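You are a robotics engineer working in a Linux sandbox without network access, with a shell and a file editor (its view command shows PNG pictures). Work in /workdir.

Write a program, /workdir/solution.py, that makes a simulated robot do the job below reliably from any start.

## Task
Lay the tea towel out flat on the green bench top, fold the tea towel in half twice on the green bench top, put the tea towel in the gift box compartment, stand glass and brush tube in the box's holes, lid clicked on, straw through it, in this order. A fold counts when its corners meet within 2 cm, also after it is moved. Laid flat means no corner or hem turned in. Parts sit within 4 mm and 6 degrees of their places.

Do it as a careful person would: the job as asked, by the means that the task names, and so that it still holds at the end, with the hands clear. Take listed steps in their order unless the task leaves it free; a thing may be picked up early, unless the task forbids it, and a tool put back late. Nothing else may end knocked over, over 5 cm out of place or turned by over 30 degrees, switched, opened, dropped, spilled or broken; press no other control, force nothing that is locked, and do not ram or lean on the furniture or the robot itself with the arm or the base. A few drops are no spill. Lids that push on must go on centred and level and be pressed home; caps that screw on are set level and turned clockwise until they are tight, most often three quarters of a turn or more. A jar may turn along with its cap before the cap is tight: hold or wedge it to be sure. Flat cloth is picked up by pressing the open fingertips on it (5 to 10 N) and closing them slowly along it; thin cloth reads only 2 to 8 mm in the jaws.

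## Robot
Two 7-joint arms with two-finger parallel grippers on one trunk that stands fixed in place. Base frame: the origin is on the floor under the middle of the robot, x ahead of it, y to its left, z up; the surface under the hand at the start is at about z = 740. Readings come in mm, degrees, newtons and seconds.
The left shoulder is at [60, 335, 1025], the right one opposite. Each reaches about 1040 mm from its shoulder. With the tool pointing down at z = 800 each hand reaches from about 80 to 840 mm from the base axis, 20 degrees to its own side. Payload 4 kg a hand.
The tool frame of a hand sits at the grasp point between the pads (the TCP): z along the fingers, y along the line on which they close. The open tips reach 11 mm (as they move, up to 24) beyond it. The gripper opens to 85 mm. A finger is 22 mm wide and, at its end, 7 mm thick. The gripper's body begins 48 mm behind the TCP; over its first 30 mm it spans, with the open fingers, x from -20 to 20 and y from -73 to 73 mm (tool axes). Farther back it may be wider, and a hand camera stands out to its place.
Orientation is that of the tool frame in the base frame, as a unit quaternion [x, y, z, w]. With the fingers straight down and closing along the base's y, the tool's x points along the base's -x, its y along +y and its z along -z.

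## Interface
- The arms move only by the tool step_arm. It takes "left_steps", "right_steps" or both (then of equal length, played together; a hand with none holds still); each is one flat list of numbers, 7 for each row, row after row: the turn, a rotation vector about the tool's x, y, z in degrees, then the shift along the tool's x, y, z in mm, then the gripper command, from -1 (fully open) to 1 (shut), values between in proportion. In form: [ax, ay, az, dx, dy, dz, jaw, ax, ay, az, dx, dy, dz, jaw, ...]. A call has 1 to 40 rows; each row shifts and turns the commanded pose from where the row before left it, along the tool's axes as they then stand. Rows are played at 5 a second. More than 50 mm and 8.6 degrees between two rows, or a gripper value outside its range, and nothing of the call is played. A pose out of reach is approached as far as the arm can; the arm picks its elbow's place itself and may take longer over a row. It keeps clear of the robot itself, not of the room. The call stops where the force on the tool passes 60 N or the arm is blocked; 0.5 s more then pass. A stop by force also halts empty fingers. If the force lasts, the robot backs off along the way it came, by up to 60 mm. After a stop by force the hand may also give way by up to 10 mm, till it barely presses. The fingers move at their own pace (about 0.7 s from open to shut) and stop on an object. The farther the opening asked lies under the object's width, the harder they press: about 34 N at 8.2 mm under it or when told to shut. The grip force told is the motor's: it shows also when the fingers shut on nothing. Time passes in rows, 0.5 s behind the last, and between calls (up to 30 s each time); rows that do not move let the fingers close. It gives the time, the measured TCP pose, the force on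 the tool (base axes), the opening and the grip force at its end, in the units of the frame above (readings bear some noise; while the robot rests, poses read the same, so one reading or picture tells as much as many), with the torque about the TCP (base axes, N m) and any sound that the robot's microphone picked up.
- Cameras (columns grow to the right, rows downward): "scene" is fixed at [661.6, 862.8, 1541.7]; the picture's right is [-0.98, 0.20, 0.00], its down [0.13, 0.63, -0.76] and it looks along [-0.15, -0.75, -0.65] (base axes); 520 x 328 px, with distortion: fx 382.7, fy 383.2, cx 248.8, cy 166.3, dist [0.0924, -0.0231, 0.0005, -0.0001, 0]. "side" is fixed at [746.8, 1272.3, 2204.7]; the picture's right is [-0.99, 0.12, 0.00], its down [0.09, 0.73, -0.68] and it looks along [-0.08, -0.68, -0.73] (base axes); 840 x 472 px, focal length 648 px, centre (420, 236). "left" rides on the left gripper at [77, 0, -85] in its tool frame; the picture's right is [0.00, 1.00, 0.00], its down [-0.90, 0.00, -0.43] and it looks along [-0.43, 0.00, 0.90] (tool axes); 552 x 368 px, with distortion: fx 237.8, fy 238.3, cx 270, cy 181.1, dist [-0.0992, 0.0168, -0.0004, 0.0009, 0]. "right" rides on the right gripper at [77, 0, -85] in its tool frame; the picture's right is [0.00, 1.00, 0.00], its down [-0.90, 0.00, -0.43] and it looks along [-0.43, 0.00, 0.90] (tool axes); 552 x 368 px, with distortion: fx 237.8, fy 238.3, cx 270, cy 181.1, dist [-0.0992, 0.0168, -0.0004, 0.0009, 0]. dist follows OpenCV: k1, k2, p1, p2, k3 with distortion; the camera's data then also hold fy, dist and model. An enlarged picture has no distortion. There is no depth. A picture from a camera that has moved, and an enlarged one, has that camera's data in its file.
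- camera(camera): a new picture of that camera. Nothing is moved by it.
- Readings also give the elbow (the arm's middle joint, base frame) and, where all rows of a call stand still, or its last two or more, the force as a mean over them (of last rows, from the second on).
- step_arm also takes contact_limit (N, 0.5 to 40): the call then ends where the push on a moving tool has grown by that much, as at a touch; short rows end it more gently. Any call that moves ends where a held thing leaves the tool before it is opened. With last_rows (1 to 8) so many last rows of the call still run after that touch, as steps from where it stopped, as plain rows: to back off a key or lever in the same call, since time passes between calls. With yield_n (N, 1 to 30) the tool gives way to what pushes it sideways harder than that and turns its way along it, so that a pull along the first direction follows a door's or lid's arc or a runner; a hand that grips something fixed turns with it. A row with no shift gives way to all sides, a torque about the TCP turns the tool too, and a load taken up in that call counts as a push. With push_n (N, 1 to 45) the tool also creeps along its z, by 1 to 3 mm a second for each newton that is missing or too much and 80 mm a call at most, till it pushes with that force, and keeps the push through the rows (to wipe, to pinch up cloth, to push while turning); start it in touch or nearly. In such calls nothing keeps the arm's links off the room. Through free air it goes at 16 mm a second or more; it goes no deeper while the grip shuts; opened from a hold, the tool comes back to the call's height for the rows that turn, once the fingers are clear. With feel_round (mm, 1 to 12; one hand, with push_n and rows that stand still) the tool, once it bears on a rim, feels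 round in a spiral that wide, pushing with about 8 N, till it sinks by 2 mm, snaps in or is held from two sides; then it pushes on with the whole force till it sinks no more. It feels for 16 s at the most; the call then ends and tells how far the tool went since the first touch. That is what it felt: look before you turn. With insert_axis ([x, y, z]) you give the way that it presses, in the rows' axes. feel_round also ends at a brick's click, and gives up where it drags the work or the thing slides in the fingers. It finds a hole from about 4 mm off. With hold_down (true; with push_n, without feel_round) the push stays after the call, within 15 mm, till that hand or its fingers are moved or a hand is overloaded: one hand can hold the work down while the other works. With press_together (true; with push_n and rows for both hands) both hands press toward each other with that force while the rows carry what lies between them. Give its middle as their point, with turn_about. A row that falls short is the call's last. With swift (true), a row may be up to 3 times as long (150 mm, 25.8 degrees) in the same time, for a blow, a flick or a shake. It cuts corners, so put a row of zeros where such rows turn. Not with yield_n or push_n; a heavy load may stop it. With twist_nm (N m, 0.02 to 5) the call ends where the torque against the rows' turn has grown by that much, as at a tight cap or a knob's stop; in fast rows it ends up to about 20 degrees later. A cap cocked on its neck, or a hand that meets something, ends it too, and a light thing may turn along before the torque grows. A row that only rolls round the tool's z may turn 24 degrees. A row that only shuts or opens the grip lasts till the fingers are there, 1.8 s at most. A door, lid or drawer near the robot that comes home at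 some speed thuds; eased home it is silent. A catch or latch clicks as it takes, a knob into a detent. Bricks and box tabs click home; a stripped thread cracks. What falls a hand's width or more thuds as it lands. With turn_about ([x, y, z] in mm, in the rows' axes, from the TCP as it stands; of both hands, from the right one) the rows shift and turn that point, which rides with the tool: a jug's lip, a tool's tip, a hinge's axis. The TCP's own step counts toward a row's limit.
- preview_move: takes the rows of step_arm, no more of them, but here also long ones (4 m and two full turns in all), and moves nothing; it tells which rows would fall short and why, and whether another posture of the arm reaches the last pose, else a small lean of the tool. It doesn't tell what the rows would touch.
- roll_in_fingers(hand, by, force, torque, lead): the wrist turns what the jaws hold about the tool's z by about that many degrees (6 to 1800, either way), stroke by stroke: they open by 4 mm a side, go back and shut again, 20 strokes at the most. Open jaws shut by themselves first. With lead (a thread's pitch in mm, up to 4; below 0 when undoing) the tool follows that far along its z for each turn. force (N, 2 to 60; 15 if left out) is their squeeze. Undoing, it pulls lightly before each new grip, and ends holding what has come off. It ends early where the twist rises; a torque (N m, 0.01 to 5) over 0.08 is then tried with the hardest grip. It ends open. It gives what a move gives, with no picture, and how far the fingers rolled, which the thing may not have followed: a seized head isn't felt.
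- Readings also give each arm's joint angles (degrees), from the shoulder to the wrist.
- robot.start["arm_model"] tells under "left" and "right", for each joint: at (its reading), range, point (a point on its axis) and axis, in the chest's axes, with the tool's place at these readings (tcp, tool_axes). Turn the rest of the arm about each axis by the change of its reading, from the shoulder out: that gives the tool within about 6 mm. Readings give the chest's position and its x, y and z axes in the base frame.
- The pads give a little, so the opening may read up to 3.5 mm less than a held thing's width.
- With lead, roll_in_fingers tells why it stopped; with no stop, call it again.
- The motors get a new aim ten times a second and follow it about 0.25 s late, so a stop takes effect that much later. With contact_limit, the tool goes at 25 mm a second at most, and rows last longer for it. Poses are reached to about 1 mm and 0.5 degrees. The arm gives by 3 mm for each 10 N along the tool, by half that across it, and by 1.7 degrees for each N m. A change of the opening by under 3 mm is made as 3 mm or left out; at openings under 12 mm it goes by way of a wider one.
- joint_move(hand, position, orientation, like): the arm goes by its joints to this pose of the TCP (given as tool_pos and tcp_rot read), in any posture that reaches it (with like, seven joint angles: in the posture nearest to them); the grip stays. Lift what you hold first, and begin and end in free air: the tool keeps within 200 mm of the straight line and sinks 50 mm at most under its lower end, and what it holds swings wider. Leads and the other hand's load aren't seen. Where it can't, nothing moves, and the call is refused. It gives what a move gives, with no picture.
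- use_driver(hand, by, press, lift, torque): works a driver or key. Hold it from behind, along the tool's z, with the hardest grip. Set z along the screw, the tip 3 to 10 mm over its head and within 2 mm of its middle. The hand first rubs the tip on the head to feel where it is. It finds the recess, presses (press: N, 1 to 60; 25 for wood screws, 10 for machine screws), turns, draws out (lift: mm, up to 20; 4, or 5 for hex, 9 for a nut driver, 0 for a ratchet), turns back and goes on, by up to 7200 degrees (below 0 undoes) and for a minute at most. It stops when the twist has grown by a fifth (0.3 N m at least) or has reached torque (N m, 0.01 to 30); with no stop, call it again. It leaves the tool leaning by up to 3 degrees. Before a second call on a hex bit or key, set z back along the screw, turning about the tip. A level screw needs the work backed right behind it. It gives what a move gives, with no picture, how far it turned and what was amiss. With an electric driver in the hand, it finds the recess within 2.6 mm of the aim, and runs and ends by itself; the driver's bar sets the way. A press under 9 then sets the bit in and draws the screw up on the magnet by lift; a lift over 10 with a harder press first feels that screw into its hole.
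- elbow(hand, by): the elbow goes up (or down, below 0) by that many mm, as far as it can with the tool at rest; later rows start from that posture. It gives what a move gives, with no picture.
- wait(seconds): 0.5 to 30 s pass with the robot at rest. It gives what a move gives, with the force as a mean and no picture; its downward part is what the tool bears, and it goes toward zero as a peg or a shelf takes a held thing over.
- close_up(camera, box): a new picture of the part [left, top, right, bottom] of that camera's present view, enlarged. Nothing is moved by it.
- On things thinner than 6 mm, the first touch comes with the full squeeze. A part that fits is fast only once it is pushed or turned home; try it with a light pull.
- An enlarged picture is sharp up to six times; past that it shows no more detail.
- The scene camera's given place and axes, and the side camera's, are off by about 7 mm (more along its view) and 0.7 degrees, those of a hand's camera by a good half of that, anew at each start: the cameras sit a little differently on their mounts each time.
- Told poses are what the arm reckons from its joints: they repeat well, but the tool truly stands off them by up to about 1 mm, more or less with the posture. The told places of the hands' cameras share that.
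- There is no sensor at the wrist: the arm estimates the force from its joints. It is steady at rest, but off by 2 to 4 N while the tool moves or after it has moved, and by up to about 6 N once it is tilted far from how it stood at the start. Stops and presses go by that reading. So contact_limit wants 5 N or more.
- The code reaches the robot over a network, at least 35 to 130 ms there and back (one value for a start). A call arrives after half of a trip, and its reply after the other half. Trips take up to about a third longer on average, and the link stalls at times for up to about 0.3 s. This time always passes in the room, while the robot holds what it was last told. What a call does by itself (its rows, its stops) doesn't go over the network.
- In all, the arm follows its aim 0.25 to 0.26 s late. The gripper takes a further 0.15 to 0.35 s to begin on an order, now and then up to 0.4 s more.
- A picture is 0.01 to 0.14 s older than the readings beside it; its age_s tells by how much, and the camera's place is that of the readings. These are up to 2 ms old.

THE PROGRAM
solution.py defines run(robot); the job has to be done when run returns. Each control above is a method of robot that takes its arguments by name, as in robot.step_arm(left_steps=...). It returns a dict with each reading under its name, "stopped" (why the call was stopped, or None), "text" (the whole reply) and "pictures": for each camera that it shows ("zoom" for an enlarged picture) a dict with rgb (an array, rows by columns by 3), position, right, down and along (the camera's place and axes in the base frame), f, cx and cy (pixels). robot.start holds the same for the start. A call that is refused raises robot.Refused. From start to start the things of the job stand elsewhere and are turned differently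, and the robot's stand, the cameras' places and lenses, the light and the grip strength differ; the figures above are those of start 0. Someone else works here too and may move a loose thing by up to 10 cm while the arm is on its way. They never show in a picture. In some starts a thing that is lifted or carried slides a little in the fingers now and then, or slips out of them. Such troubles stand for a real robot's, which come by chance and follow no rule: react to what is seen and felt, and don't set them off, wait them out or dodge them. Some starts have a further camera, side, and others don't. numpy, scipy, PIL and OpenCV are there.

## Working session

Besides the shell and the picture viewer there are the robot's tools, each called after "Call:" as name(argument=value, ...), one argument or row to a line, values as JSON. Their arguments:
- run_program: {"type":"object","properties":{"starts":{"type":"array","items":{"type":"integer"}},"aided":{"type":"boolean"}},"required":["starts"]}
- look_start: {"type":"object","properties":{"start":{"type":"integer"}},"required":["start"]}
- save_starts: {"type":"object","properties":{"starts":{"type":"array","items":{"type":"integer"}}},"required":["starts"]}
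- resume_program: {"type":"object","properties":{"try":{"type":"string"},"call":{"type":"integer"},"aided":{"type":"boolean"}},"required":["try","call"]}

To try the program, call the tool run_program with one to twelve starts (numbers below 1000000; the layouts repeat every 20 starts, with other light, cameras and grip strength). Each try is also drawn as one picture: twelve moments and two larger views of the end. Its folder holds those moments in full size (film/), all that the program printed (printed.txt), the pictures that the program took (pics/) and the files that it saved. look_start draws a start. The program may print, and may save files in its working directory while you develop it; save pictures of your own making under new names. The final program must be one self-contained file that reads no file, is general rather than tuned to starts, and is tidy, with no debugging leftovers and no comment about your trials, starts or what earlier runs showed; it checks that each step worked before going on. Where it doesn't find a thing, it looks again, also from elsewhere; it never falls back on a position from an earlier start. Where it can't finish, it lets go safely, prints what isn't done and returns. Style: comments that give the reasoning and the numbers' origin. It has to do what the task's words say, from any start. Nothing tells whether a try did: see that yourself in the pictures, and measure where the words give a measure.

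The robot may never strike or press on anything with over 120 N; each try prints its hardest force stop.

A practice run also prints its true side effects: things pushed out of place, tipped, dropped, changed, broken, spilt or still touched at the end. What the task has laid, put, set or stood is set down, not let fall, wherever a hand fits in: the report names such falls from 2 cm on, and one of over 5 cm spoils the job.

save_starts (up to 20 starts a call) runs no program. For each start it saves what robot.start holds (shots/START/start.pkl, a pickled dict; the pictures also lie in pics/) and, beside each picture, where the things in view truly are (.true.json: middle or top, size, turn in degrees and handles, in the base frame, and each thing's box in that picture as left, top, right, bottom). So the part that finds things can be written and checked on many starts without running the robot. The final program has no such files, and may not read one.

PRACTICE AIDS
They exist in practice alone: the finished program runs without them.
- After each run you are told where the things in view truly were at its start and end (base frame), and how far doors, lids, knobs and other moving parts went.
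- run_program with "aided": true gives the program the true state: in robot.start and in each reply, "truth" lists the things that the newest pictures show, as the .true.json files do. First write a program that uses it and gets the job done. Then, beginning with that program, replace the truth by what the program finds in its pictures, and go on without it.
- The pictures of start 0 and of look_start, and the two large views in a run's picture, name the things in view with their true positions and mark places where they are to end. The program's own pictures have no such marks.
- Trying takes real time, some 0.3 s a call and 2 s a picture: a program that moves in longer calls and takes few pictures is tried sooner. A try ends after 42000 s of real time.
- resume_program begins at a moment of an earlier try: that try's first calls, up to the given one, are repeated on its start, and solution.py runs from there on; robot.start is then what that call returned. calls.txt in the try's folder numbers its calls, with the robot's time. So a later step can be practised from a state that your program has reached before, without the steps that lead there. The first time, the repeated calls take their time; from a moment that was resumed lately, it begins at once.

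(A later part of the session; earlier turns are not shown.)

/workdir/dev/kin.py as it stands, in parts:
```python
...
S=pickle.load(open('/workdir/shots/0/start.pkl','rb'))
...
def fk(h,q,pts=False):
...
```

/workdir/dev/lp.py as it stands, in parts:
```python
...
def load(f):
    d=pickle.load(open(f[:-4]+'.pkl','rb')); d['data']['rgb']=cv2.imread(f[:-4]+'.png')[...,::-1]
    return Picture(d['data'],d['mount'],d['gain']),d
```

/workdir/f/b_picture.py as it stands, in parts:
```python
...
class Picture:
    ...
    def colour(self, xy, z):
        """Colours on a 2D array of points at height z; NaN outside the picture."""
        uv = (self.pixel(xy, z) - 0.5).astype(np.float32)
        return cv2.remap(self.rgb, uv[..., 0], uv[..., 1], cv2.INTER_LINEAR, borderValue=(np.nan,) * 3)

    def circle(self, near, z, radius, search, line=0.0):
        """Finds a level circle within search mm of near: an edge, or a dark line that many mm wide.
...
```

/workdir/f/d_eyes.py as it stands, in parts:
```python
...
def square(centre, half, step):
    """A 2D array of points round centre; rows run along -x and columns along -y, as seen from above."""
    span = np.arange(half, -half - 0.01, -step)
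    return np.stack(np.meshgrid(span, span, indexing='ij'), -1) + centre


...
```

```bash
cd /workdir; cat f/d_eyes.py f/e_scene.py; cat dev/lp.py; cat dev/ttowel.py
```

```text
# ---------------------------------------------------------------- finding things
# Pictures are balanced so that the bench has this colour; the classes are then told by the ratios
# red/green and blue/green: bench 0.75 and 0.91, insert 1.2 and 0.74, lid 1.42 and 0.68, tray 0.68 and 1.55.

BENCH_COLOUR = np.array([78., 104., 95.])


def ratios(rgb):
    green = np.maximum(rgb[..., 1], 1)
    return rgb[..., 0] / green, rgb[..., 2] / green, green


def is_green(rgb):
    r, b, g = ratios(rgb)
    return (r < 0.86) & (b < 1.15) & (g > 25)


def is_white(rgb):
    r, b, g = ratios(rgb)
    return (abs(r - 1) < 0.12) & (abs(b - 1) < 0.13) & (g > 95)


def is_brown(rgb):
    r, b, g = ratios(rgb)
    return (r > 1.08) & (r < 1.33) & (b < 0.85) & (g > 55)


def is_orange(rgb):
    r, b, g = ratios(rgb)
    return (r > 1.28) & (b < 0.82) & (g > 35)


def is_blue(rgb):
    r, b, g = ratios(rgb)
    return (b > 1.25) & (r < 0.85) & (g > 25)


def is_dark(rgb):
    return np.nan_to_num(rgb.max(-1), nan=255) < 55


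def is_dark_line(rgb):
    grey = np.nan_to_num(rgb.mean(-1), nan=80)
    return np.tanh(cv2.morphologyEx(grey, cv2.MORPH_BLACKHAT, np.ones((9, 9))) / 25)


def square(centre, half, step):
    """A 2D array of points round centre; rows run along -x and columns along -y, as seen from above."""
    span = np.arange(half, -half - 0.01, -step)
    return np.stack(np.meshgrid(span, span, indexing='ij'), -1) + centre


def blobs(mask, grid):
    """The points of each connected patch, the largest first."""
    count, labels, stats, _ = cv2.connectedComponentsWithStats(mask.astype(np.uint8))
    return [grid[labels == i] for i in 1 + np.argsort(-stats[1:, cv2.CC_STAT_AREA])[:8]]


def rectangle(points):
    """Centre, long axis, length and width of the smallest rectangle round the points."""
    centre, (a, b), angle = cv2.minAreaRect(points.astype(np.float32))
    return np.array(centre), toward(angle if a >= b else angle + 90), max(a, b), min(a, b)


# A round feature: its height and radius (as triangulated from the hand cameras), the width of its
# line if it shows as one, its colour class, and the radii between which that class holds and fails.
Round = namedtuple('Round', 'name z radius line colour holds fails')
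BIG_HOLE = Round("the glass's hole", 770, 29.5, 0, is_brown, (31, 34), (0, 18))
SMALL_HOLE = Round("the tube's hole", 770, 11.5, 0, is_brown, (13, 20), (0, 10))
GLASS = Round('the glass', 857, 25.45, 1.8, is_dark_line, (24.6, 26), (20, 23))
TUBE = Round('the brush tube', 857, 10.5, 0, is_white, (0, 9), (13, 18))
LID = Round('the lid', 762, 27.5, 0, is_orange, (8, 25), (30, 35))
STRAW = Round('the straw', 900, 3.15, 0, is_dark, (0, 2.4), (3.4, 6))

Sight = namedtuple('Sight', 'xy z pixels')


def find_round(picture, thing, near, search, z=None, share=0.5):
    """Looks for a round feature within search mm of near, first by its colours and then by its edge.
    Gives its centre at the expected height, and the height that its apparent size tells; or None."""
    z = thing.z if z is None else z
    step = float(np.clip(thing.radius / 8, 0.4, 0.6 if thing.line else 1.5))
    outer = max(thing.holds[1], thing.fails[1])
    grid = square(near, search + outer, step)
    radii = np.linalg.norm(square(0, step * np.ceil(outer / step), step), axis=-1)
    holds, fails = [(radii >= low) & (radii <= high) for low, high in (thing.holds, thing.fails)]
    match = cv2.filter2D(thing.colour(picture.colour(grid, z)).astype(np.float32), -1,
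                         holds / holds.sum() - fails / fails.sum(), borderType=cv2.BORDER_CONSTANT)
    match[np.linalg.norm(grid - near, axis=-1) > search] = 0
    for _ in range(3):
        guess = grid.reshape(-1, 2)[match.argmax()]
        if match.max() < 0.15:
            break
        centre, seen, radius, points = picture.circle(guess, z, thing.radius, min(5, thing.radius * 0.6), thing.line)
        if CFG.get('verbose'): log('    round', thing.name, 'match', round(float(match.max()), 2), guess, centre, 'seen', round(seen, 2), 'r', round(radius, 2))  #DBG
        if seen >= share and abs(radius - thing.radius) < 0.6 + 0.03 * thing.radius:
            above = picture.position[2]
            return Sight(centre, above - (above - z) * thing.radius / radius, picture.pixel(points, z))
        match[np.linalg.norm(grid - guess, axis=-1) < 6] = 0
    return None


class Eyes:
    """The hand cameras, with their mounts and colour balance as learnt."""

    def __init__(self, arms):
        self.arms = arms
        self.mount = {hand: np.zeros(6) for hand in HANDS}
        self.gain = {hand: np.ones(3) for hand in HANDS}
        self.truth = {}  #DBG

    def _picture(self, hand, reply):
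        data = next(iter(reply['pictures'].values()))
        rgb = data['rgb'][::3, ::3].astype(float)
        bench = rgb[is_green(rgb * self.gain[hand]) & (rgb[..., 1] > 45)]
        if len(bench) > rgb[..., 0].size / 10:
            self.gain[hand] = BENCH_COLOUR / np.median(bench, axis=0)
        NSHOT[0] += 1; self.truth.update({t['name']: t for t in reply.get('truth', [])}); self.fresh = {t['name']: t for t in reply.get('truth', [])}  #DBG
        tag = CFG.pop('tag', ''); cv2.imwrite(f's{NSHOT[0]:02d}_{tag}.png', data['rgb'][..., ::-1])  #DBG
        pickle.dump(dict(data={k: v for k, v in data.items() if k != 'rgb'}, mount=self.mount[hand], gain=self.gain[hand], truth=self.fresh, hand=hand, aim=self.arms.aim, t=self.arms.state['time_s']), open(f's{NSHOT[0]:02d}_{tag}.pkl', 'wb'))  #DBG
        return Picture(data, self.mount[hand], self.gain[hand])

    def wide(self, hand='left'):
        return self._picture(hand, self.arms.robot.camera(camera=hand))

    def ahead(self, hand='left'):
        """An enlarged picture of the part of the view that lies clear of the fingers."""
        return self._picture(hand, self.arms.robot.close_up(camera=hand, box=[85, 0, 465, 226]))

    def close(self, xy, z, half, hand='left'):
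        """An enlarged picture that shows about half mm all round a point."""
        rotation = self.arms.rotation(hand)
        c, s = toward(CAMERA_TILT)
        axes = rotation.apply([[0, 1, 0], [-c, 0, -s], [-s, 0, c]])
        x, y, depth = axes @ (np.array([*xy, z]) - self.arms.position(hand) - rotation.apply(CAMERA))
        scale = 238 / max(depth, 30)  # the focal length in pixels, near enough to frame the picture
        size = int(np.clip(half * scale, 46, 183))
        u, v = int(np.clip(276 + x * scale, size, 551 - size)), int(np.clip(184 + y * scale, size, 367 - size))
        return self._picture(hand, self.arms.robot.close_up(camera=hand, box=[u - size, v - size, u + size, v + size]))

    def calibrate(self, hand, tray):
        """A camera sits up to 8 mm off its told place. Three views of the parts in the tray, from
        different sides and heights, agree only with the true mount."""
        things, sights = (LID, TUBE, GLASS), []
        for yaw, height in ((90, 1090), (170, 1120), (250, 1075)):
            self.arms.move(**{hand: view_aim(tray + [20, 0], height, yaw if hand == 'left' else -yaw, tilt=14)})
            CFG['tag'] = 'calib'  #DBG
            picture = self.close(tray, 810, 175, hand)
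            bare = {key: value for key, value in picture.data.items() if key != 'rgb'}
            sights += [(k, bare, sight) for k, thing in enumerate(things)
                       if (sight := find_round(picture, thing, tray, 160))]
        if len(sights) < 5:
            return False

        def misses(p):
            # The priors are the stated spreads (4 mm, 0.4 degrees) against 0.5 mm for an edge point.
            out = [p[:3] / 8, p[3:6] / 0.8]
            for k, bare, sight in sights:
                points = Picture(bare, p[:6]).place(sight.pixels, things[k].z)
                out.append((np.linalg.norm(points - p[6 + 2 * k:8 + 2 * k], axis=1) - things[k].radius) / 2)
            return np.concatenate(out)

        first = {k: sight.xy for k, _, sight in sights}
        fit = least_squares(misses, np.r_[np.zeros(6), np.ravel([first.get(k, tray) for k in range(3)])],
                            loss='soft_l1', f_scale=0.3)
        log('calib', hand, fit.x[:6].round(2).tolist(), len(sights), 'rms', round(2 * np.sqrt(np.mean(fit.fun[6:] ** 2)), 2), [(fit.x[6 + 2 * k:8 + 2 * k] - self.truth[n]['centre'][:2]).round(1).tolist() for k, n in enumerate(('dark gift lid', 'green brush tube', 'gift glass')) if n in self.truth])  #DBG
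        if 2 * np.sqrt(np.mean(fit.fun[6:] ** 2)) > 0.7:
            return False
        self.mount[hand] = fit.x[:6]
        return True


# ---------------------------------------------------------------- box and tray

# big and small are the holes; axis points from the insert into the compartment.
Box = namedtuple('Box', 'big small axis insert compartment corners')
Tray = namedtuple('Tray', 'centre axis corners')
BOX_RIM = BENCH + 40
PARKED = [400, -430, 1080, -150, 0, 0, 85]  # the right hand, out of the left one's way and view
LOOKOUTS = ((520, 80), (480, -100), (600, 200))


def corners_of(centre, axis, long, wide):
    return np.array([centre + a * long / 2 * axis + b * wide / 2 * left_of(axis) for a in (-1, 1) for b in (-1, 1)])


def box_in(eyes, picture):
    """The box, told by its brown insert (280 x 70) and the two holes in it, 80 mm apart; or None."""
    grid = square(np.array([560., 50.]), 480, 2)
    for points in blobs(is_brown(picture.colour(grid, BIG_HOLE.z)), grid):
        middle, along, long, wide = rectangle(points)
        if not (200 < long < 320 and 45 < wide < 110):
            continue
        CFG['tag'] = 'insert'  #DBG
        closer = eyes.close(middle, BIG_HOLE.z, 165)
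        big = find_round(closer, BIG_HOLE, middle, 130)
        small = big and find_round(closer, SMALL_HOLE, big.xy + 80 * np.sign((middle - big.xy) @ along) * along, 20)
        if small:
            along = unit(small.xy - big.xy)
            insert = small.xy + 15.5 * along
            sides = [picture.colour(square(insert + 100 * sign * left_of(along), 30, 3), BENCH + 10) for sign in (1, -1)]
            axis = left_of(along) * (1 if is_white(sides[0]).mean() > is_white(sides[1]).mean() else -1)
            # The box is 300 x 290; its middle lies 109 mm and the compartment's 145 mm from the holes' line.
            return Box(big.xy, small.xy, axis, insert, insert + 145 * axis, corners_of(insert + 109 * axis, axis, 300, 290))
    return None


def tray_in(picture):
    """The blue tray (280 x 95), its axis pointing away from the lid's end, else to the right; or None."""
    grid = square(np.array([500., 0.]), 400, 2)
    blue = cv2.morphologyEx(is_blue(picture.colour(grid, BENCH + 10)).astype(np.uint8), cv2.MORPH_CLOSE, np.ones((9, 9)))
    for points in blobs(blue, grid):
        centre, axis, long, wide = rectangle(points)
        if 240 < long < 330 and 75 < wide < 130:
            lid = [is_orange(picture.colour(square(centre + s * 100 * axis, 20, 2), LID.z)).mean() for s in (1, -1)]
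            axis = axis * (np.sign(lid[1] - lid[0]) if max(lid) > 0.3 else -np.sign(axis[1]))
            return Tray(centre, axis, corners_of(centre, axis, 280, 95))
    return None


def survey(arms, eyes):
    """Finds box and tray from high above, from further places if need be."""
    box = tray = None
    for place in LOOKOUTS:
        arms.move(left=view_aim(place, 1280, 165), right=PARKED)
        CFG['tag'] = 'survey'  #DBG
        picture = eyes.wide()
        box, tray = box or box_in(eyes, picture), tray or tray_in(picture)
        if box and tray:
            log('survey box', box.compartment, heading(box.axis), 'tray', tray.centre, heading(tray.axis), 'true', [(eyes.truth[n].get('top') or eyes.truth[n]['centre'])[:2] + [eyes.truth[n]['yaw']] for n in ('gift box compartment', 'narrow parts tray') if n in eyes.truth])  #DBG
            return box, tray
    raise Failed('the %s was not found' % ('tray' if box else 'gift box'))


import pickle,sys,glob
exec(''.join(open(f).read() for f in sorted(glob.glob('/workdir/f/[a-s]_*.py'))))
np.set_printoptions(suppress=True,precision=1,linewidth=200)
log=print
def load(f):
    d=pickle.load(open(f[:-4]+'.pkl','rb')); d['data']['rgb']=cv2.imread(f[:-4]+'.png')[...,::-1]
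    return Picture(d['data'],d['mount'],d['gain']),d
exec(open('/workdir/dev/lp.py').read())
import json,os
sys.path.insert(0,'/workdir/dev'); import mont
def old(f):
    d=json.load(open(f[:-4]+'.json')); d['rgb']=cv2.imread(f)[...,::-1]; c=np.array(d['corners'])
    rgb=d['rgb'][::3,::3].astype(float); b=rgb[is_green(rgb)&(rgb[...,1]>45)]
    return Picture(d,gain=BENCH_COLOUR/np.median(b,axis=0)),c
def draw(p,t,pts=(),c=(),text='',half=None):
    im=np.nan_to_num(p.colour(t.grid,743)).clip(0,255).astype(np.uint8)[...,::-1].copy()
    for q in t._index(t.outline): im[q[0],q[1]]=(255,0,0)
    for q in c: cv2.circle(im,tuple(int(v) for v in t._index(np.array(q[:2]))[::-1]),3,(0,255,0),-1)
    for q in pts: cv2.circle(im,tuple(int(v) for v in t._index(np.array(q))[::-1]),7,(0,255,255),1)
    m=t._index(t.centre); h=half or 180; im=np.pad(im,((h,h),(h,h),(0,0)))[m[0]:m[0]+2*h,m[1]:m[1]+2*h].copy()
    cv2.putText(im,text,(3,14),0,0.45,(0,255,255),1); return im
```

```bash
cd /workdir; for s in 202 206 219; do echo "=== $s"; grep -v "^     true" runs/022_start$s/log.txt | cut -c1-330 | grep -v "^  File\|^    " | tail -14; grep "File\|line" runs/022_start$s/log.txt | tail -6 | cut -c1-120; done
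```

```text
=== 202
STATE 0.2 patches [0, 0, 0, 36] sides [71, 167, 153, 291] skew -47
  PINCH left OK [522.8, 530.5] yaw 228 W 58 lean [0.0, 0.0] F 4.7 w 3.1
LOOK 12 tail t 59.3 real 259 ['', 0.2, [527.0, 542.0], 45, 182, 167]
LONG 423 [510.7, 428.8]
LOOK 13 long t 65.9 real 285 ['whole', 0.43, [606.0, 625.0], 45, 440, 165]
  PINCH left OK [501.3, 446.7] yaw 241 W 58 lean [0.0, 0.0] F 4.3 w 3.1
LOOK 14 tail t 85.5 real 428 ['', 0.11, [522.0, 574.0], 141, 221, 119]
LONG 362 [443.2, 560.8]
  TEXT left hand out of reach, approached as far as the arm can: row 16 (row 16: joint 4, 6 at its end (1 is at the shoulder); short by 0.0 mm and 6.0 degrees)
LOOK 15 long t 91.8 real 460 ['whole', 0.51, [607.0, 713.0], 64, 420, 239]
  SHORT [('left', array([506.8, 634.4, 776. ]), array([453., 576., 814., 221.,   0.,   0.,  58.]), [-21.1, 44.4, 15.6, 99.1, -11.1, 27.3, -4.6])]
LOST Traceback (most recent call last):
<run_path>.Failed: the arm does not reach its aim

  File "solution.py", line 891, in open_up
  File "solution.py", line 876, in draw_out
  File "solution.py", line 708, in take
  File "solution.py", line 684, in pinch
  File "solution.py", line 643, in hover
  File "solution.py", line 279, in move
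=== 206
calib left [4.29, -1.66, -3.42, 0.35, 0.07, -0.01] 9 rms 0.2 [[-0.7, 0.2], [-1.2, -1.1], [-1.4, 0.0]]
calib right [-2.68, 0.23, 5.38, -0.23, 0.03, -0.06] 9 rms 0.3 [[0.8, 0.5], [-0.3, -0.1], [-0.4, 0.9]]
edge 223.5 y0 296.6
LOOK 11 state t 42.4 real 121 ['whole', 0.23, [410.0, 440.0], 82, 266, 175]
STATE 0.2 patches [0, 486, 0, 11] sides [76, 179, 165, 280] skew -42
  PINCH left OK [364.2, 332.9] yaw 275 W 58 lean [-0.0, 0.2] F 7.6 w 2.3
LOOK 12 tail t 64.9 real 290 ['', 0.13, [513.0, 585.0], 144, 174, 121]
LONG 357 [463.3, 546.0]
  TEXT left hand out of reach, approached as far as the arm can: row 16 (row 16: joint 6 at its end (1 is at the shoulder); short by 0.0 mm and 6.0 degrees)
LOOK 13 long t 71.4 real 326 ['whole', 0.43, [602.0, 715.0], 57, 439, 176]
  SHORT [('left', array([481.8, 597.1, 795.6]), array([457., 573., 814., 226.,   0.,   0.,  58.]), [-20.8, 40.8, 15.6, 100.3, -13.3, 35.8, -4.8])]
LOST Traceback (most recent call last):
<run_path>.Failed: the arm does not reach its aim

  File "solution.py", line 891, in open_up
  File "solution.py", line 876, in draw_out
  File "solution.py", line 708, in take
  File "solution.py", line 684, in pinch
  File "solution.py", line 643, in hover
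  File "solution.py", line 279, in move
=== 219
  PINCH left OK [303.1, 709.6] yaw 264 W 52 lean [1.9, -0.4] F 8.1 w 2.5
style high
LOOK 15 state t 151.3 real 1102 ['whole', 1.01, [426.0, 512.0], 90, 443, 296]
STATE 1.0 patches [459, 510, 544, 396] sides [292, 430, 291, 432] skew 8
  PINCH right OK [300.8, 321.6] yaw -90 W 52 lean [2.1, 0.0] F 3.6 w 2.5
  PINCH left OK [298.2, 704.1] yaw 270 W 52 lean [1.8, -0.2] F 8.0 w 2.5
style press
LOOK 16 state t 176.1 real 1290 ['whole', 0.99, [430.0, 514.0], 90, 440, 294]
STATE 1.0 patches [452, 443, 209, 393] sides [285, 435, 268, 432] skew 7
  TEXT right hand out of reach, approached as far as the arm can: row 2 (row 2: joint 4 at its end (1 is at the shoulder); short by 12.0 mm and 0.0 degrees)
  SHORT [('left', array([556. , 658.7, 752.9]), array([592., 658., 750., 180.,   0.,   0.,  85.]), [-53.2, 64.4, -43.0, 71.1, 44.7, 61.2, 5.8]), ('right', array([542.6, 364.9, 756.6]), array([ 591.,  366.,  753., -180.,   59.,    0.,   85.]), [72.6, 98.5, -10.2, 1.3, 71.5, 70.1, -89.9])]
LOST Traceback (most recent call last):
<run_path>.Failed: the arm does not reach its aim

  File "solution.py", line 1314, in run
  File "solution.py", line 974, in lay_flat
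  File "solution.py", line 770, in slide
  File "solution.py", line 279, in move
```

```bash
cd /workdir; for s in 200 201 202 204 206 208 209 210 214 215 217 219; do echo "=== $s $(grep -o "'shake': ., 'off': .." runs/022_start$s/log.txt) $(grep '^edge' runs/022_start$s/log.txt)"; grep -E "^(style|STATE|LONG|THIRD|FOLD1|FOLD2|STACK|BOX|  slide|DONE)|MISS" runs/022_start$s/log.txt | sed -e 's/  slide.*/slide/' -e 's/patches //; s/sides //' | cut -c1-200 | tr '\n' ';' | sed 's/;style/\n  style/g; s/;FOLD/\n  FOLD/g; s/;STACK/\n  STACK/g; s/;BOX/\n  BOX/g'; echo; done
```

```text
=== 200 'shake': 0, 'off': 62 edge 225.0 y0 190
STATE 0.2 [0, 137, 0, 186] [61, 182, 186, 224] skew -89;LONG 509 [428.1, 330.0];THIRD [553.5, 552.5] 414 [0.5, 0.5]
  style press;
=== 201 'shake': 1, 'off': 50 edge 223.5 y0 190
STATE 0.2 [0, 441, 132, 132] [99, 294, 1, 287] skew -5;LONG 494 [426.6, 348.0];THIRD [541.5, 548.0] 407 [-2.5, -1.0]
  style loose;STATE 1.0 [346, 544, 571, 434] [294, 436, 298, 427] skew 15
  style high;STATE 1.0 [436, 522, 499, 468] [294, 429, 294, 438] skew 9
  style press;STATE 1.0 [441, 452, 531, 479] [288, 432, 292, 436] skew 10
  style wide14;STATE 1.0 [441, 450, 454, 443] [289, 430, 292, 438] skew 9
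  FOLD1 [444, 146, 435, 146] [[-2.0, -10.0, 13.0], [1.0, 1.0, -8.0]];slide;slide;slide;
=== 202 'shake': 0, 'off': 62 edge 223.5 y0 339.1
STATE 0.2 [0, 0, 0, 36] [71, 167, 153, 291] skew -47;LONG 423 [510.7, 428.8];LONG 362 [443.2, 560.8];
=== 204 'shake': 1, 'off': 50 edge 275.5 y0 276.7
STATE 0.2 [0, 425, 0, 225] [106, 156, 190, 252] skew -80;LONG 505 [526.6, 355.1];  PINCH right MISS [536.5, 373.6] yaw -118 W 58 lean [12.0, 22.5] F 8.3 w 0.0;  PINCH right MISS [538.9, 378.0] yaw -118 W 66 lean [12.6, 23.6] F 6.0 w 0.0;
=== 206 'shake': 1, 'off': 62 edge 223.5 y0 296.6
STATE 0.2 [0, 486, 0, 11] [76, 179, 165, 280] skew -42;LONG 357 [463.3, 546.0];
=== 208 'shake': 0, 'off': 50 edge 226.5 y0 236.7
STATE 0.2 [0, 0, 2, 123] [63, 178, 169, 235] skew -72;LONG 512 [461.1, 352.7];THIRD [550.5, 596.2] 410 [0.5, -3.2]
  style wide14;STATE 1.0 [173, 519, 589, 414] [290, 437, 291, 411] skew 37
  style wide28;STATE 1.0 [472, 495, 308, 452] [294, 421, 283, 437] skew 13;slide;STATE 1.0 [441, 533, 441, 441] [294, 429, 291, 437] skew 10
  style tilt;STATE 1.0 [454, 495, 402, 128] [295, 418, 254, 441] skew 29
  style loose;STATE 1.0 [470, 481, 353, 240] [295, 420, 270, 435] skew 36
  style high;STATE 1.0 [463, 479, 272, 416] [294, 409, 293, 435] skew 11;slide;STATE 1.0 [450, 519, 452, 414] [292, 423, 292, 434] skew 11;  PINCH right MISS [495.0, 252.0] yaw -88 W 46 lean [0.1, 2.4] F 4.7 w 0.0
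  FOLD1 [446, 150, 431, 146] [[-3.0, 4.0, -5.0], [1.0, -4.0, 0.0]];slide;slide;slide;
=== 209 'shake': 1, 'off': 62 edge 225.0 y0 253.1
STATE 0.2 [2, 130, 18, 0] [79, 250, 182, 204] skew 100;LONG 513 [450.9, 360.2];THIRD [546.0, 615.6] 411 [-1.0, -5.6]
  style wide28;STATE 1.0 [171, 524, 555, 438] [291, 435, 293, 431] skew 25
  style tilt;STATE 1.0 [468, 459, 418, 481] [294, 422, 291, 440] skew 9
  style loose;STATE 1.0 [272, 495, 524, 389] [289, 434, 294, 435] skew 11
  style high;STATE 1.0 [405, 519, 414, 445] [294, 423, 289, 436] skew 9
  FOLD1 [447, 146, 432, 146] [[-1.0, 11.0, -1.0], [2.0, -7.0, -1.0]];slide;slide;slide;
=== 210 'shake': 0, 'off': 62 edge 225.0 y0 190
STATE 0.2 [0, 0, 261, 272] [71, 261, 117, 230] skew 83;LONG 466 [491.1, 342.0];LONG 328 [506.1, 496.5];LONG 303 [560.1, 490.5];LONG 407 [434.1, 456.0];
=== 214 'shake': 1, 'off': 62 edge 223.0 y0 262.5
STATE 0.2 [0, 409, 0, 0] [107, 150, 199, 250] skew -73;LONG 489 [499.8, 359.3];THIRD [514.0, 622.0] 393 [1.0, -2.0]
  style loose;STATE 0.8 [0, 544, 540, 382] [219, 431, 294, 416] skew 24
  style high;STATE 1.0 [492, 510, 434, 432] [292, 420, 292, 438] skew 10
  style press;STATE 1.0 [495, 103, 357, 427] [273, 436, 285, 438] skew 14;slide;STATE 1.0 [528, 535, 567, 414] [294, 429, 295, 435] skew 16
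  style wide14;STATE 1.0 [495, 434, 499, 432] [291, 429, 291, 436] skew 13
  FOLD1 [442, 147, 432, 146] [[-4.0, 7.0, -3.0], [0.0, -4.0, 2.0]];slide;slide;slide;
=== 215 'shake': 1, 'off': 62 edge 225.5 y0 302.1
STATE 0.2 [0, 0, 337, 283] [168, 203, 86, 246] skew 109;LONG 514 [401.8, 392.9];THIRD [551.0, 656.0] 408 [0.0, -1.0]
  style wide28;STATE 1.0 [123, 578, 573, 355] [288, 433, 290, 427] skew 33
  style tilt;STATE 1.0 [454, 492, 285, 252] [294, 409, 269, 437] skew 24
  style loose;STATE 1.0 [222, 567, 526, 207] [288, 435, 266, 435] skew 17
  style high;STATE 1.0 [443, 490, 87, 164] [294, 409, 289, 420] skew 20
  style press;STATE 1.0 [328, 558, 522, 267] [289, 436, 276, 436] skew 13
  style wide14;STATE 1.0 [488, 468, 492, 362] [291, 430, 288, 439] skew 8;  PINCH left MISS [432.9, 709.9] yaw 269 W 46 lean [0.2, -0.3] F 6.6 w 0.0
  FOLD1 [443, 147, 431, 147] [[-6.0, -5.0, 2.0], [1.0, 4.0, -8.0]];slide;slide;slide
  FOLD2 [222, 155, 225, 147] ['max', 24, [[10, 2, 13], [9, -1, 11], [-8, -1, 7], [-11, 0, 1]]];slide
  STACK [208, 152, 226, 152] ['max', 22, [[-8, -6, 12], [-2, 12, 15], [4, -2, 6], [6, -3, 1]]];slide
  STACK [220, 148, 223, 151] ['max', 20, [[-8, 2, 8], [-6, 7, 7], [6, -3, 4], [8, -5, 1]]]
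  BOX [327, 315, 329, 317] ['max', 29, [[-11, 9, 8], [-10, 2, 8], [8, -4, 9], [13, -7, 11]]];DONE 389.0 real 2629;
=== 217 'shake': 1, 'off': 50 edge 224.5 y0 224.6
STATE 0.2 [0, 38, 0, 0] [124, 185, 130, 224] skew 63;LONG 502 [417.1, 379.6];THIRD [533.5, 587.1] 403 [1.5, -1.1]
  style wide14;STATE 1.0 [144, 571, 528, 146] [289, 438, 276, 432] skew 24
  style wide28;STATE 1.0 [522, 472, 488, 425] [297, 426, 291, 439] skew 19
  style tilt;STATE 1.0 [515, 450, 443, 427] [292, 429, 289, 439] skew 12
  style loose;STATE 1.0 [508, 326, 445, 425] [285, 430, 288, 441] skew 19;slide;STATE 1.0 [504, 427, 544, 420] [292, 429, 292, 439] skew 16
  style high;STATE 1.0 [513, 315, 524, 420] [283, 432, 291, 441] skew 15;slide;STATE 1.0 [488, 357, 551, 409] [289, 429, 292, 439] skew 16
  style press;STATE 1.0 [423, 378, 549, 231] [288, 432, 274, 438] skew 18
  style wide14;STATE 1.0 [522, 144, 533, 411] [276, 435, 289, 436] skew 16;slide;STATE 1.0 [495, 427, 535, 380] [292, 427, 291, 436] skew 15
  FOLD1 [444, 147, 435, 146] [[-3.0, -3.0, 2.0], [-3.0, 7.0, -3.0]];slide;slide;slide
  FOLD2 [227, 150, 227, 147] ['max', 27, [[12, 1, 10], [13, -1, 8], [-10, 1, 4], [-14, -2, 3]]];slide
  STACK [225, 132, 229, 151] ['max', 27, [[-7, -7, 6], [-5, 16, 13], [3, -3, 4], [8, -5, 2]]];slide
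  STACK [226, 134, 229, 149] ['max', 26, [[-4, -10, 3], [-12, 13, 6], [6, -2, 3], [10, -2, 1]]]
  BOX [331, 286, 327, 315] ['max', 35, [[-9, 13, 5], [-16, -6, 5], [9, -3, 18], [17, -4, 17]]];DONE 453.6 real 2781;
=== 219 'shake': 0, 'off': 50 edge 223.5 y0 295.9
STATE 0.2 [0, 483, 0, 18] [83, 163, 205, 267] skew -85;LONG 491 [444.0, 388.3];THIRD [535.5, 643.4] 393 [4.5, -0.4]
  style tilt;STATE 1.0 [0, 517, 544, 382] [279, 432, 289, 405] skew 20
  style loose;STATE 1.0 [447, 414, 504, 400] [287, 432, 291, 433] skew 11
  style high;STATE 1.0 [459, 510, 544, 396] [292, 430, 291, 432] skew 8
  style press;STATE 1.0 [452, 443, 209, 393] [285, 435, 268, 432] skew 7;
```

```bash
cd /workdir; ls runs/022_start206 | head -50; tail -5 runs/022_start206/calls.txt | cut -c1-600; python3 - <<'E'
import pickle,numpy as np
np.set_printoptions(suppress=True,precision=1,linewidth=200)
for n in ('s11_state','s12_tail','s13_long'):
    d=pickle.load(open(f'runs/022_start206/{n}.pkl','rb')); print(n,d['aim'],d['data']['position'],d['data']['along'])
E
cat dev/kin.py | head -80
```

```text
calls.txt
film
film.png
log.txt
pics
printed.txt
s01_survey.pkl
s01_survey.png
s02_insert.pkl
s02_insert.png
s03_survey.pkl
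s03_survey.png
s04_calib.pkl
s04_calib.png
s05_calib.pkl
s05_calib.png
s06_calib.pkl
s06_calib.png
s07_calib.pkl
s07_calib.png
s08_calib.pkl
s08_calib.png
s09_calib.pkl
s09_calib.png
s10_edge.pkl
s10_edge.png
s11_state.pkl
s11_state.png
s12_tail.pkl
s12_tail.png
s13_long.pkl
s13_long.png
solution.py
32 65.0 s close_up
33 67.4 s step_arm
34 71.4 s step_arm
35 71.5 s close_up
36 75.4 s step_arm
s11_state {'left': array([ 375.9,  450. , 1070.8,  180. ,   12. ,   -0. ,   85. ]), 'right': array([ 373.5,  126.6, 1000. , -135. ,    0. ,    0. ,   85. ])} [ 430.8  448.3 1170.6] [-0.2 -0.  -1. ]
s12_tail {'left': array([707.5, 795.7, 793.4, 233.9,  14.7,  10.4,   0. ]), 'right': array([ 385.8,  350.9,  961. , -126.1,   14.1,   19.4,   85. ])} [ 408.4  378.7 1072.5] [-0. -0. -1.]
s13_long {'left': array([ 408.9,  849.6, 1105.5,  135.5,   27.8,  -27.3,   85. ]), 'right': array([ 373.5,  126.6, 1000. , -135. ,    0. ,    0. ,   85. ])} [ 406.9  833.6 1219.3] [ 0.2 -0.1 -1. ]
import numpy as np, pickle
from scipy.spatial.transform import Rotation as Rot
from scipy.optimize import least_squares
S=pickle.load(open('/workdir/shots/0/start.pkl','rb'))
CH=np.array(S['chest position'])
def fk(h,q,pts=False):
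    m=S['arm_model'][h]; R=np.eye(3); t=np.zeros(3); P=[]
    for a,p,ax,qi in zip(m['at'],m['point'],m['axis'],q):
        p=np.array(p); ax=np.array(ax)/np.linalg.norm(ax)
        P.append(R@p+t+CH)
        r=Rot.from_rotvec(ax*np.radians(qi-a)).as_matrix()
        t=t+R@(p-r@p); R=R@r
    out=R@np.array(m['tcp'])+t+CH, Rot.from_matrix(R@np.array(m['tool_axes']).T)
    return (*out,np.array(P)) if pts else out
def ik(h,p,R,q0):
    rg=np.array(S['arm_model'][h]['range'])
    q0=np.clip(q0,rg[:,0]+.1,rg[:,1]-.1)
    def f(q):
        a,B,P=fk(h,q,True)
        return np.r_[a-p,3*(B.inv()*R).as_rotvec(degrees=True),0.03*(q-q0),0.001*(1500-P[3][2])]
    s=least_squares(f,q0,bounds=(rg[:,0],rg[:,1]),max_nfev=40)
    return s.x,np.linalg.norm(s.fun[:6])
if __name__=='__main__':
    for h,q,p in [('left',[-120.4,31.2,-139.6,92.1,48.3,35.0,154.1],[521.7,421.8,1447.3]),('right',[-45.9,89.2,-84.9,102.1,-44.6,45.0,128.4],[519.7,-100.5,1149.9])]:
        print(fk(h,q)[0],p)
    def orient(yaw,az=0,lean=0):
        a=np.radians(az)
        return Rot.from_rotvec(np.radians(lean)*np.array([np.sin(a),-np.cos(a),0]))*Rot.from_euler('z',yaw,degrees=True)*Rot.from_quat([0,1,0,0])
    def run(h,W):
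        q=np.array(S['arm_model'][h]['at']); prev=np.r_[S[h+'_tool_pos'],0,0,0]
        for w in W:
            w=np.array(w,float)
            for k in np.linspace(0,1,9)[1:]:
                u=prev+(w-prev)*k; u[4]=w[4] if w[5] else prev[4]
                q,e=ik(h,u[:3],orient(*u[3:]),q)
            prev=w; print(h,w,'err %.1f'%e,q.round(),fk(h,q,True)[2][3].round())
    run('left',[[450,450,1000,180,0,25],[500,520,764,220,0,0],[400,330,1300,270,0,30],[430,800,790,270,0,0],[650,800,1020,270,0,0],[300,800,770,270,0,0],[550,680,764,270,0,0],[660,730,1060,270,0,0],[290,730,764,270,0,0],[290,600,764,270,0,0],[400,300,764,270,0,0]])
    run('right',[[400,100,1000,-90,90,20],[400,330,764,-90,90,25],[650,330,1020,-90,90,50],[300,330,770,-90,90,20],[660,325,1060,-90,90,50],[580,325,764,-90,90,35],[430,325,900,-90,90,35],[290,325,764,-90,90,35]])
```

```bash
cd /workdir; python3 - <<'E'
import sys; sys.path.insert(0,'dev')
from kin import *
np.set_printoptions(suppress=True,precision=1,linewidth=200)
print(S['arm_model']['left']['range'],S['arm_model']['right']['range'])
for q in ([-21.1, 44.4, 15.6, 99.1, -11.1, 27.3, -4.6],[-20.8, 40.8, 15.6, 100.3, -13.3, 35.8, -4.8]):
    p,R,P=fk('left',q,True); print(p,R.as_matrix().T,P[3])
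E
cat runs/022_start206/printed.txt | tail -20; ls runs/022_start206/film runs/022_start206/pics | head -40; cat dev/dryc.py; cat dev/fake.py
```

```text
[[-175.0, 175.0], [-126.0, 126.0], [-175.0, 175.0], [2.0, 145.0], [-175.0, 175.0], [-117.0, 117.0], [-175.0, 175.0]] [[-175.0, 175.0], [-126.0, 126.0], [-175.0, 175.0], [2.0, 145.0], [-175.0, 175.0], [-117.0, 117.0], [-175.0, 175.0]]
[506.3 634.4 775.6] [[ 0.7  0.7  0.2]
 [ 0.7 -0.7 -0.1]
 [ 0.1  0.2 -1. ]] [ 333.8  441.6 1324.2]
[481.9 597.3 795.7] [[ 0.7  0.7  0.1]
 [ 0.7 -0.7 -0. ]
 [ 0.   0.1 -1. ]] [ 316.3  433.3 1342.2]
runs/022_start206/film:
00_0s.png
01_5s.png
02_11s.png
03_17s.png
04_24s.png
05_31s.png
06_46s.png
07_51s.png
08_58s.png
09_65s.png
10_71s.png
11_75s.png

runs/022_start206/pics:
000_left.json
000_left.png
000_right.json
000_right.png
000_scene.json
000_scene.png
000_side.json
000_side.png
002_left.json
002_left.png
003_zoom.json
003_zoom.png
006_left.json
006_left.png
009_zoom.json
009_zoom.png
011_zoom.json
011_zoom.png
014_zoom.json
014_zoom.png
018_zoom.json
018_zoom.png
020_zoom.json
020_zoom.png
023_zoom.json
"""dry run of the cloth steps: scripted towel shapes, IK reach check"""
import os,sys; os.makedirs('/tmp/dry',exist_ok=True); os.chdir('/tmp/dry')
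exec(open('/workdir/dev/lp.py').read())
sys.path.insert(0,'/workdir/dev'); import fake
L=int(sys.argv[1]); R=fake.Fake(L); T=R.T; XE=T['green bench top']['top'][0]-400
if len(sys.argv)>2: log=lambda *a:None
K=np.array(T['gift box compartment']['top'][:2]); ax=unit(K-T['gift box']['centre'][:2]); ins=K-145*ax
box=Box(ins,ins,ax,ins,K,corners_of(ins+109*ax,ax,300,290)); tc=np.array(T['narrow parts tray']['centre'][:2]); tray=Tray(tc,-Y,corners_of(tc,-Y,280,95))
survey=lambda a,e:(a.move(left=view_aim(LOOKOUTS[0],1280,165),right=PARKED),(box,tray))[1]
cnt={}
def shape(tag):
    n=cnt[tag]=cnt.get(tag,0)+1; y=work.y0+217 if tag!='edge' else 0
    if tag=='edge': return (900,900),0,10,10
    if tag=='state': return ((XE+180,450),30,250,120) if n==1 else ((XE+200,y),92,435,290)
    if tag=='tail':
        t=arms.tip('left')[:2]; return t-240*toward(55),55,480,70
    if tag=='diag': return (XE+140,y),90,400,150
    if tag=='fold1': return (XE+250,y),91,435,141
    if tag=='strip': return ([XE+290,XE+237,XE+194][n-1],640),2,435,141
    if tag in('far','f2over'): return (XE+100,640),1,300,141
    if tag=='fold2': return (XE+150,640),1,217,141
    if tag=='stack': return ([XE+165,XE+96][n-1],640),-33,217,141
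    return K,0,217,141
def close_up(camera,box):
    p,Rr=R.p[camera]; c,s=toward(25.5); A=Rr.apply([[0,1,0],[-c,0,-s],[-s,0,c]]); k=552/(box[2]-box[0])
    d=dict(position=p+Rr.apply(CAMERA),right=A[0],down=A[1],along=A[2],f=238*k,cx=(270-box[0])*k,cy=(181-box[1])*k)
    H=int((box[3]-box[1])*k); P=Picture(d).place(np.stack(np.meshgrid(np.arange(552)+.5,np.arange(H)+.5),-1),742)
    m,a,l,w=shape(CFG.get('tag')); u,v=np.abs((P-m)@toward(a)),np.abs((P-m)@toward(a+90))
    im=np.where((P[...,0]>XE)[...,None],BENCH_COLOUR,[50,52,55]); on=(u<l/2)&(v<w/2); im[on]=200
    im[on&((abs(l/2-u-30)<3)|(abs(w/2-v-23)<4))]=[150,55,55]; d['rgb']=im.astype(np.uint8)
    return dict(pictures={'zoom':d})
R.close_up=close_up; R.st['stopped']=None; R.st['text']=''
CFG.update(styles=['press','wide14','wide28','tilt','loose','high'],spare=3,shake=1,off=55)
arms=Arms(R); eyes=Eyes(arms); survey(arms,eyes); work=TowelWork(arms,eyes,box,tray)
work.put_in_box(work.fold_again(work.fold_once(work.lay_flat())))
print('done',R.st['time_s'])
"""dry run: checks rows and reach with the kinematic model; truth is static"""
import sys, pickle, json, numpy as np
sys.path.insert(0,'/workdir/dev'); sys.path.insert(0,'/workdir')
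from kin import *
class Fake:
    class Refused(Exception): pass
    def __init__(s,i,things=None):
        s.start=pickle.load(open(f'/workdir/shots/{i}/start.pkl','rb')); T={}
        for c in s.start['pictures']:
            for t in json.load(open(f'/workdir/shots/{i}/pics/000_{c}.true.json'))['things']: T[t['name']]=t
        s.start['truth']=list(T.values()); s.T=T; s.st=dict(s.start)
        s.p={h:(np.array(s.st[h+'_tool_pos']),Rot.from_quat(s.st[h+'_tcp_rot'])) for h in('left','right')}
    def step_arm(s,**k):
        for h in s.p:
            if h+'_steps' in k:
                R_=np.reshape(k[h+'_steps'],(-1,7)); assert len(R_)<=40; p,R=s.p[h]; q=np.array(s.st[h+'_joint angles'])
                for i,r in enumerate(R_):
                    assert np.linalg.norm(r[:3])<=8.6 and np.linalg.norm(r[3:6])<=50,r
                    p=p+R.apply(r[3:6]); R=R*Rot.from_rotvec(r[:3],degrees=True)
                    if i%4==3 or i==len(R_)-1:
                        q,e=ik(h,p,R,q)
                        if e>2: print('unreachable',h,p.round(),e.round(),q.round())
                s.st[h+'_gripper_width']=max(3,(1-R_[-1][6])*42.5)
                s.p[h]=p,R; s.st[h+'_tool_pos']=p.round(1).tolist(); s.st[h+'_tcp_rot']=R.as_quat().tolist(); s.st[h+'_joint angles']=q.tolist()
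        s.st['time_s']+=len(R_)*.2+.6
        return dict(s.st)
    def camera(s,**k):
        s.T['tea towel']['own_corners']=s.seq.pop(0) if s.seq else s.T['tea towel']['own_corners']
        return dict(s.st)
    def close_up(s,**k): return dict(s.st)
```

```bash
cd /workdir; cat dev/mont.py; cat > dev/showl.py <<'E'
exec(open('/workdir/dev/ttowel.py').read())
# usage: showl.py out cols files...  : top views with outline and true corners
ims=[]
for f in sys.argv[3:]:
    p,d=load(f); tr=d['truth'].get('tea towel'); c=np.array(tr['own_corners']) if tr else []
    cen=np.array([480.,540.])
    g=square(cen,330,1.5); im=np.nan_to_num(p.colour(g,743)).clip(0,255).astype(np.uint8)[...,::-1].copy()
    ix=lambda q:tuple(int(v) for v in np.round((g[0,0]-np.array(q[:2]))/1.5)[::-1])
    for q in c: cv2.circle(im,ix(q),4,(0,255,0),1)
    cv2.putText(im,f.split('start')[1][:-4],(3,14),0,0.45,(0,255,255),1); ims.append(im)
n=int(sys.argv[2]); ims+=[np.zeros_like(ims[0])]*(-len(ims)%n)
cv2.imwrite(sys.argv[1],np.vstack([np.hstack(ims[i:i+n]) for i in range(0,len(ims),n)]))
E
python3 dev/showl.py v/m.png 4 runs/022_start210/s1[1-9]_*.png runs/022_start204/s1[12]*.png; grep -E "PINCH|LONG" runs/022_start210/log.txt
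```

```text
import sys, cv2, numpy as np, os
def mont(files, out, cols=3, w=552):
    ims=[]
    for f in files:
        im=cv2.imread(f) if isinstance(f,str) else f
        if im is None: continue
        im=cv2.resize(im,(w,int(im.shape[0]*w/im.shape[1])),interpolation=cv2.INTER_AREA if im.shape[1]>w else cv2.INTER_CUBIC)
        if isinstance(f,str): cv2.putText(im,os.path.basename(f)[:-4],(4,16),0,0.5,(0,255,255),1)
        ims.append(im)
    rows=[]
    for r in range(0,len(ims),cols):
        R=ims[r:r+cols]; h=max(i.shape[0] for i in R)
        R=[np.pad(i,((0,h-i.shape[0]),(0,0),(0,0))) for i in R]+[np.zeros((h,w,3),np.uint8)]*(cols-len(R))
        rows.append(np.hstack(R))
    cv2.imwrite(out,np.vstack(rows))
if __name__=='__main__':
    mont(sys.argv[4:],sys.argv[1],int(sys.argv[2]),int(sys.argv[3]))
  PINCH left OK [428.8, 483.9] yaw 253 W 58 lean [-0.1, 0.1] F 9.9 w 12.7
LONG 466 [491.1, 342.0]
  PINCH left OK [489.7, 353.6] yaw 241 W 58 lean [0.0, 0.0] F 4.3 w 2.0
LONG 328 [506.1, 496.5]
  PINCH left OK [524.9, 499.3] yaw 231 W 58 lean [-0.1, -0.0] F 10.6 w 3.2
LONG 303 [560.1, 490.5]
  PINCH left OK [569.4, 503.1] yaw 239 W 58 lean [-0.2, 0.1] F 7.0 w 2.9
LONG 407 [434.1, 456.0]
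```

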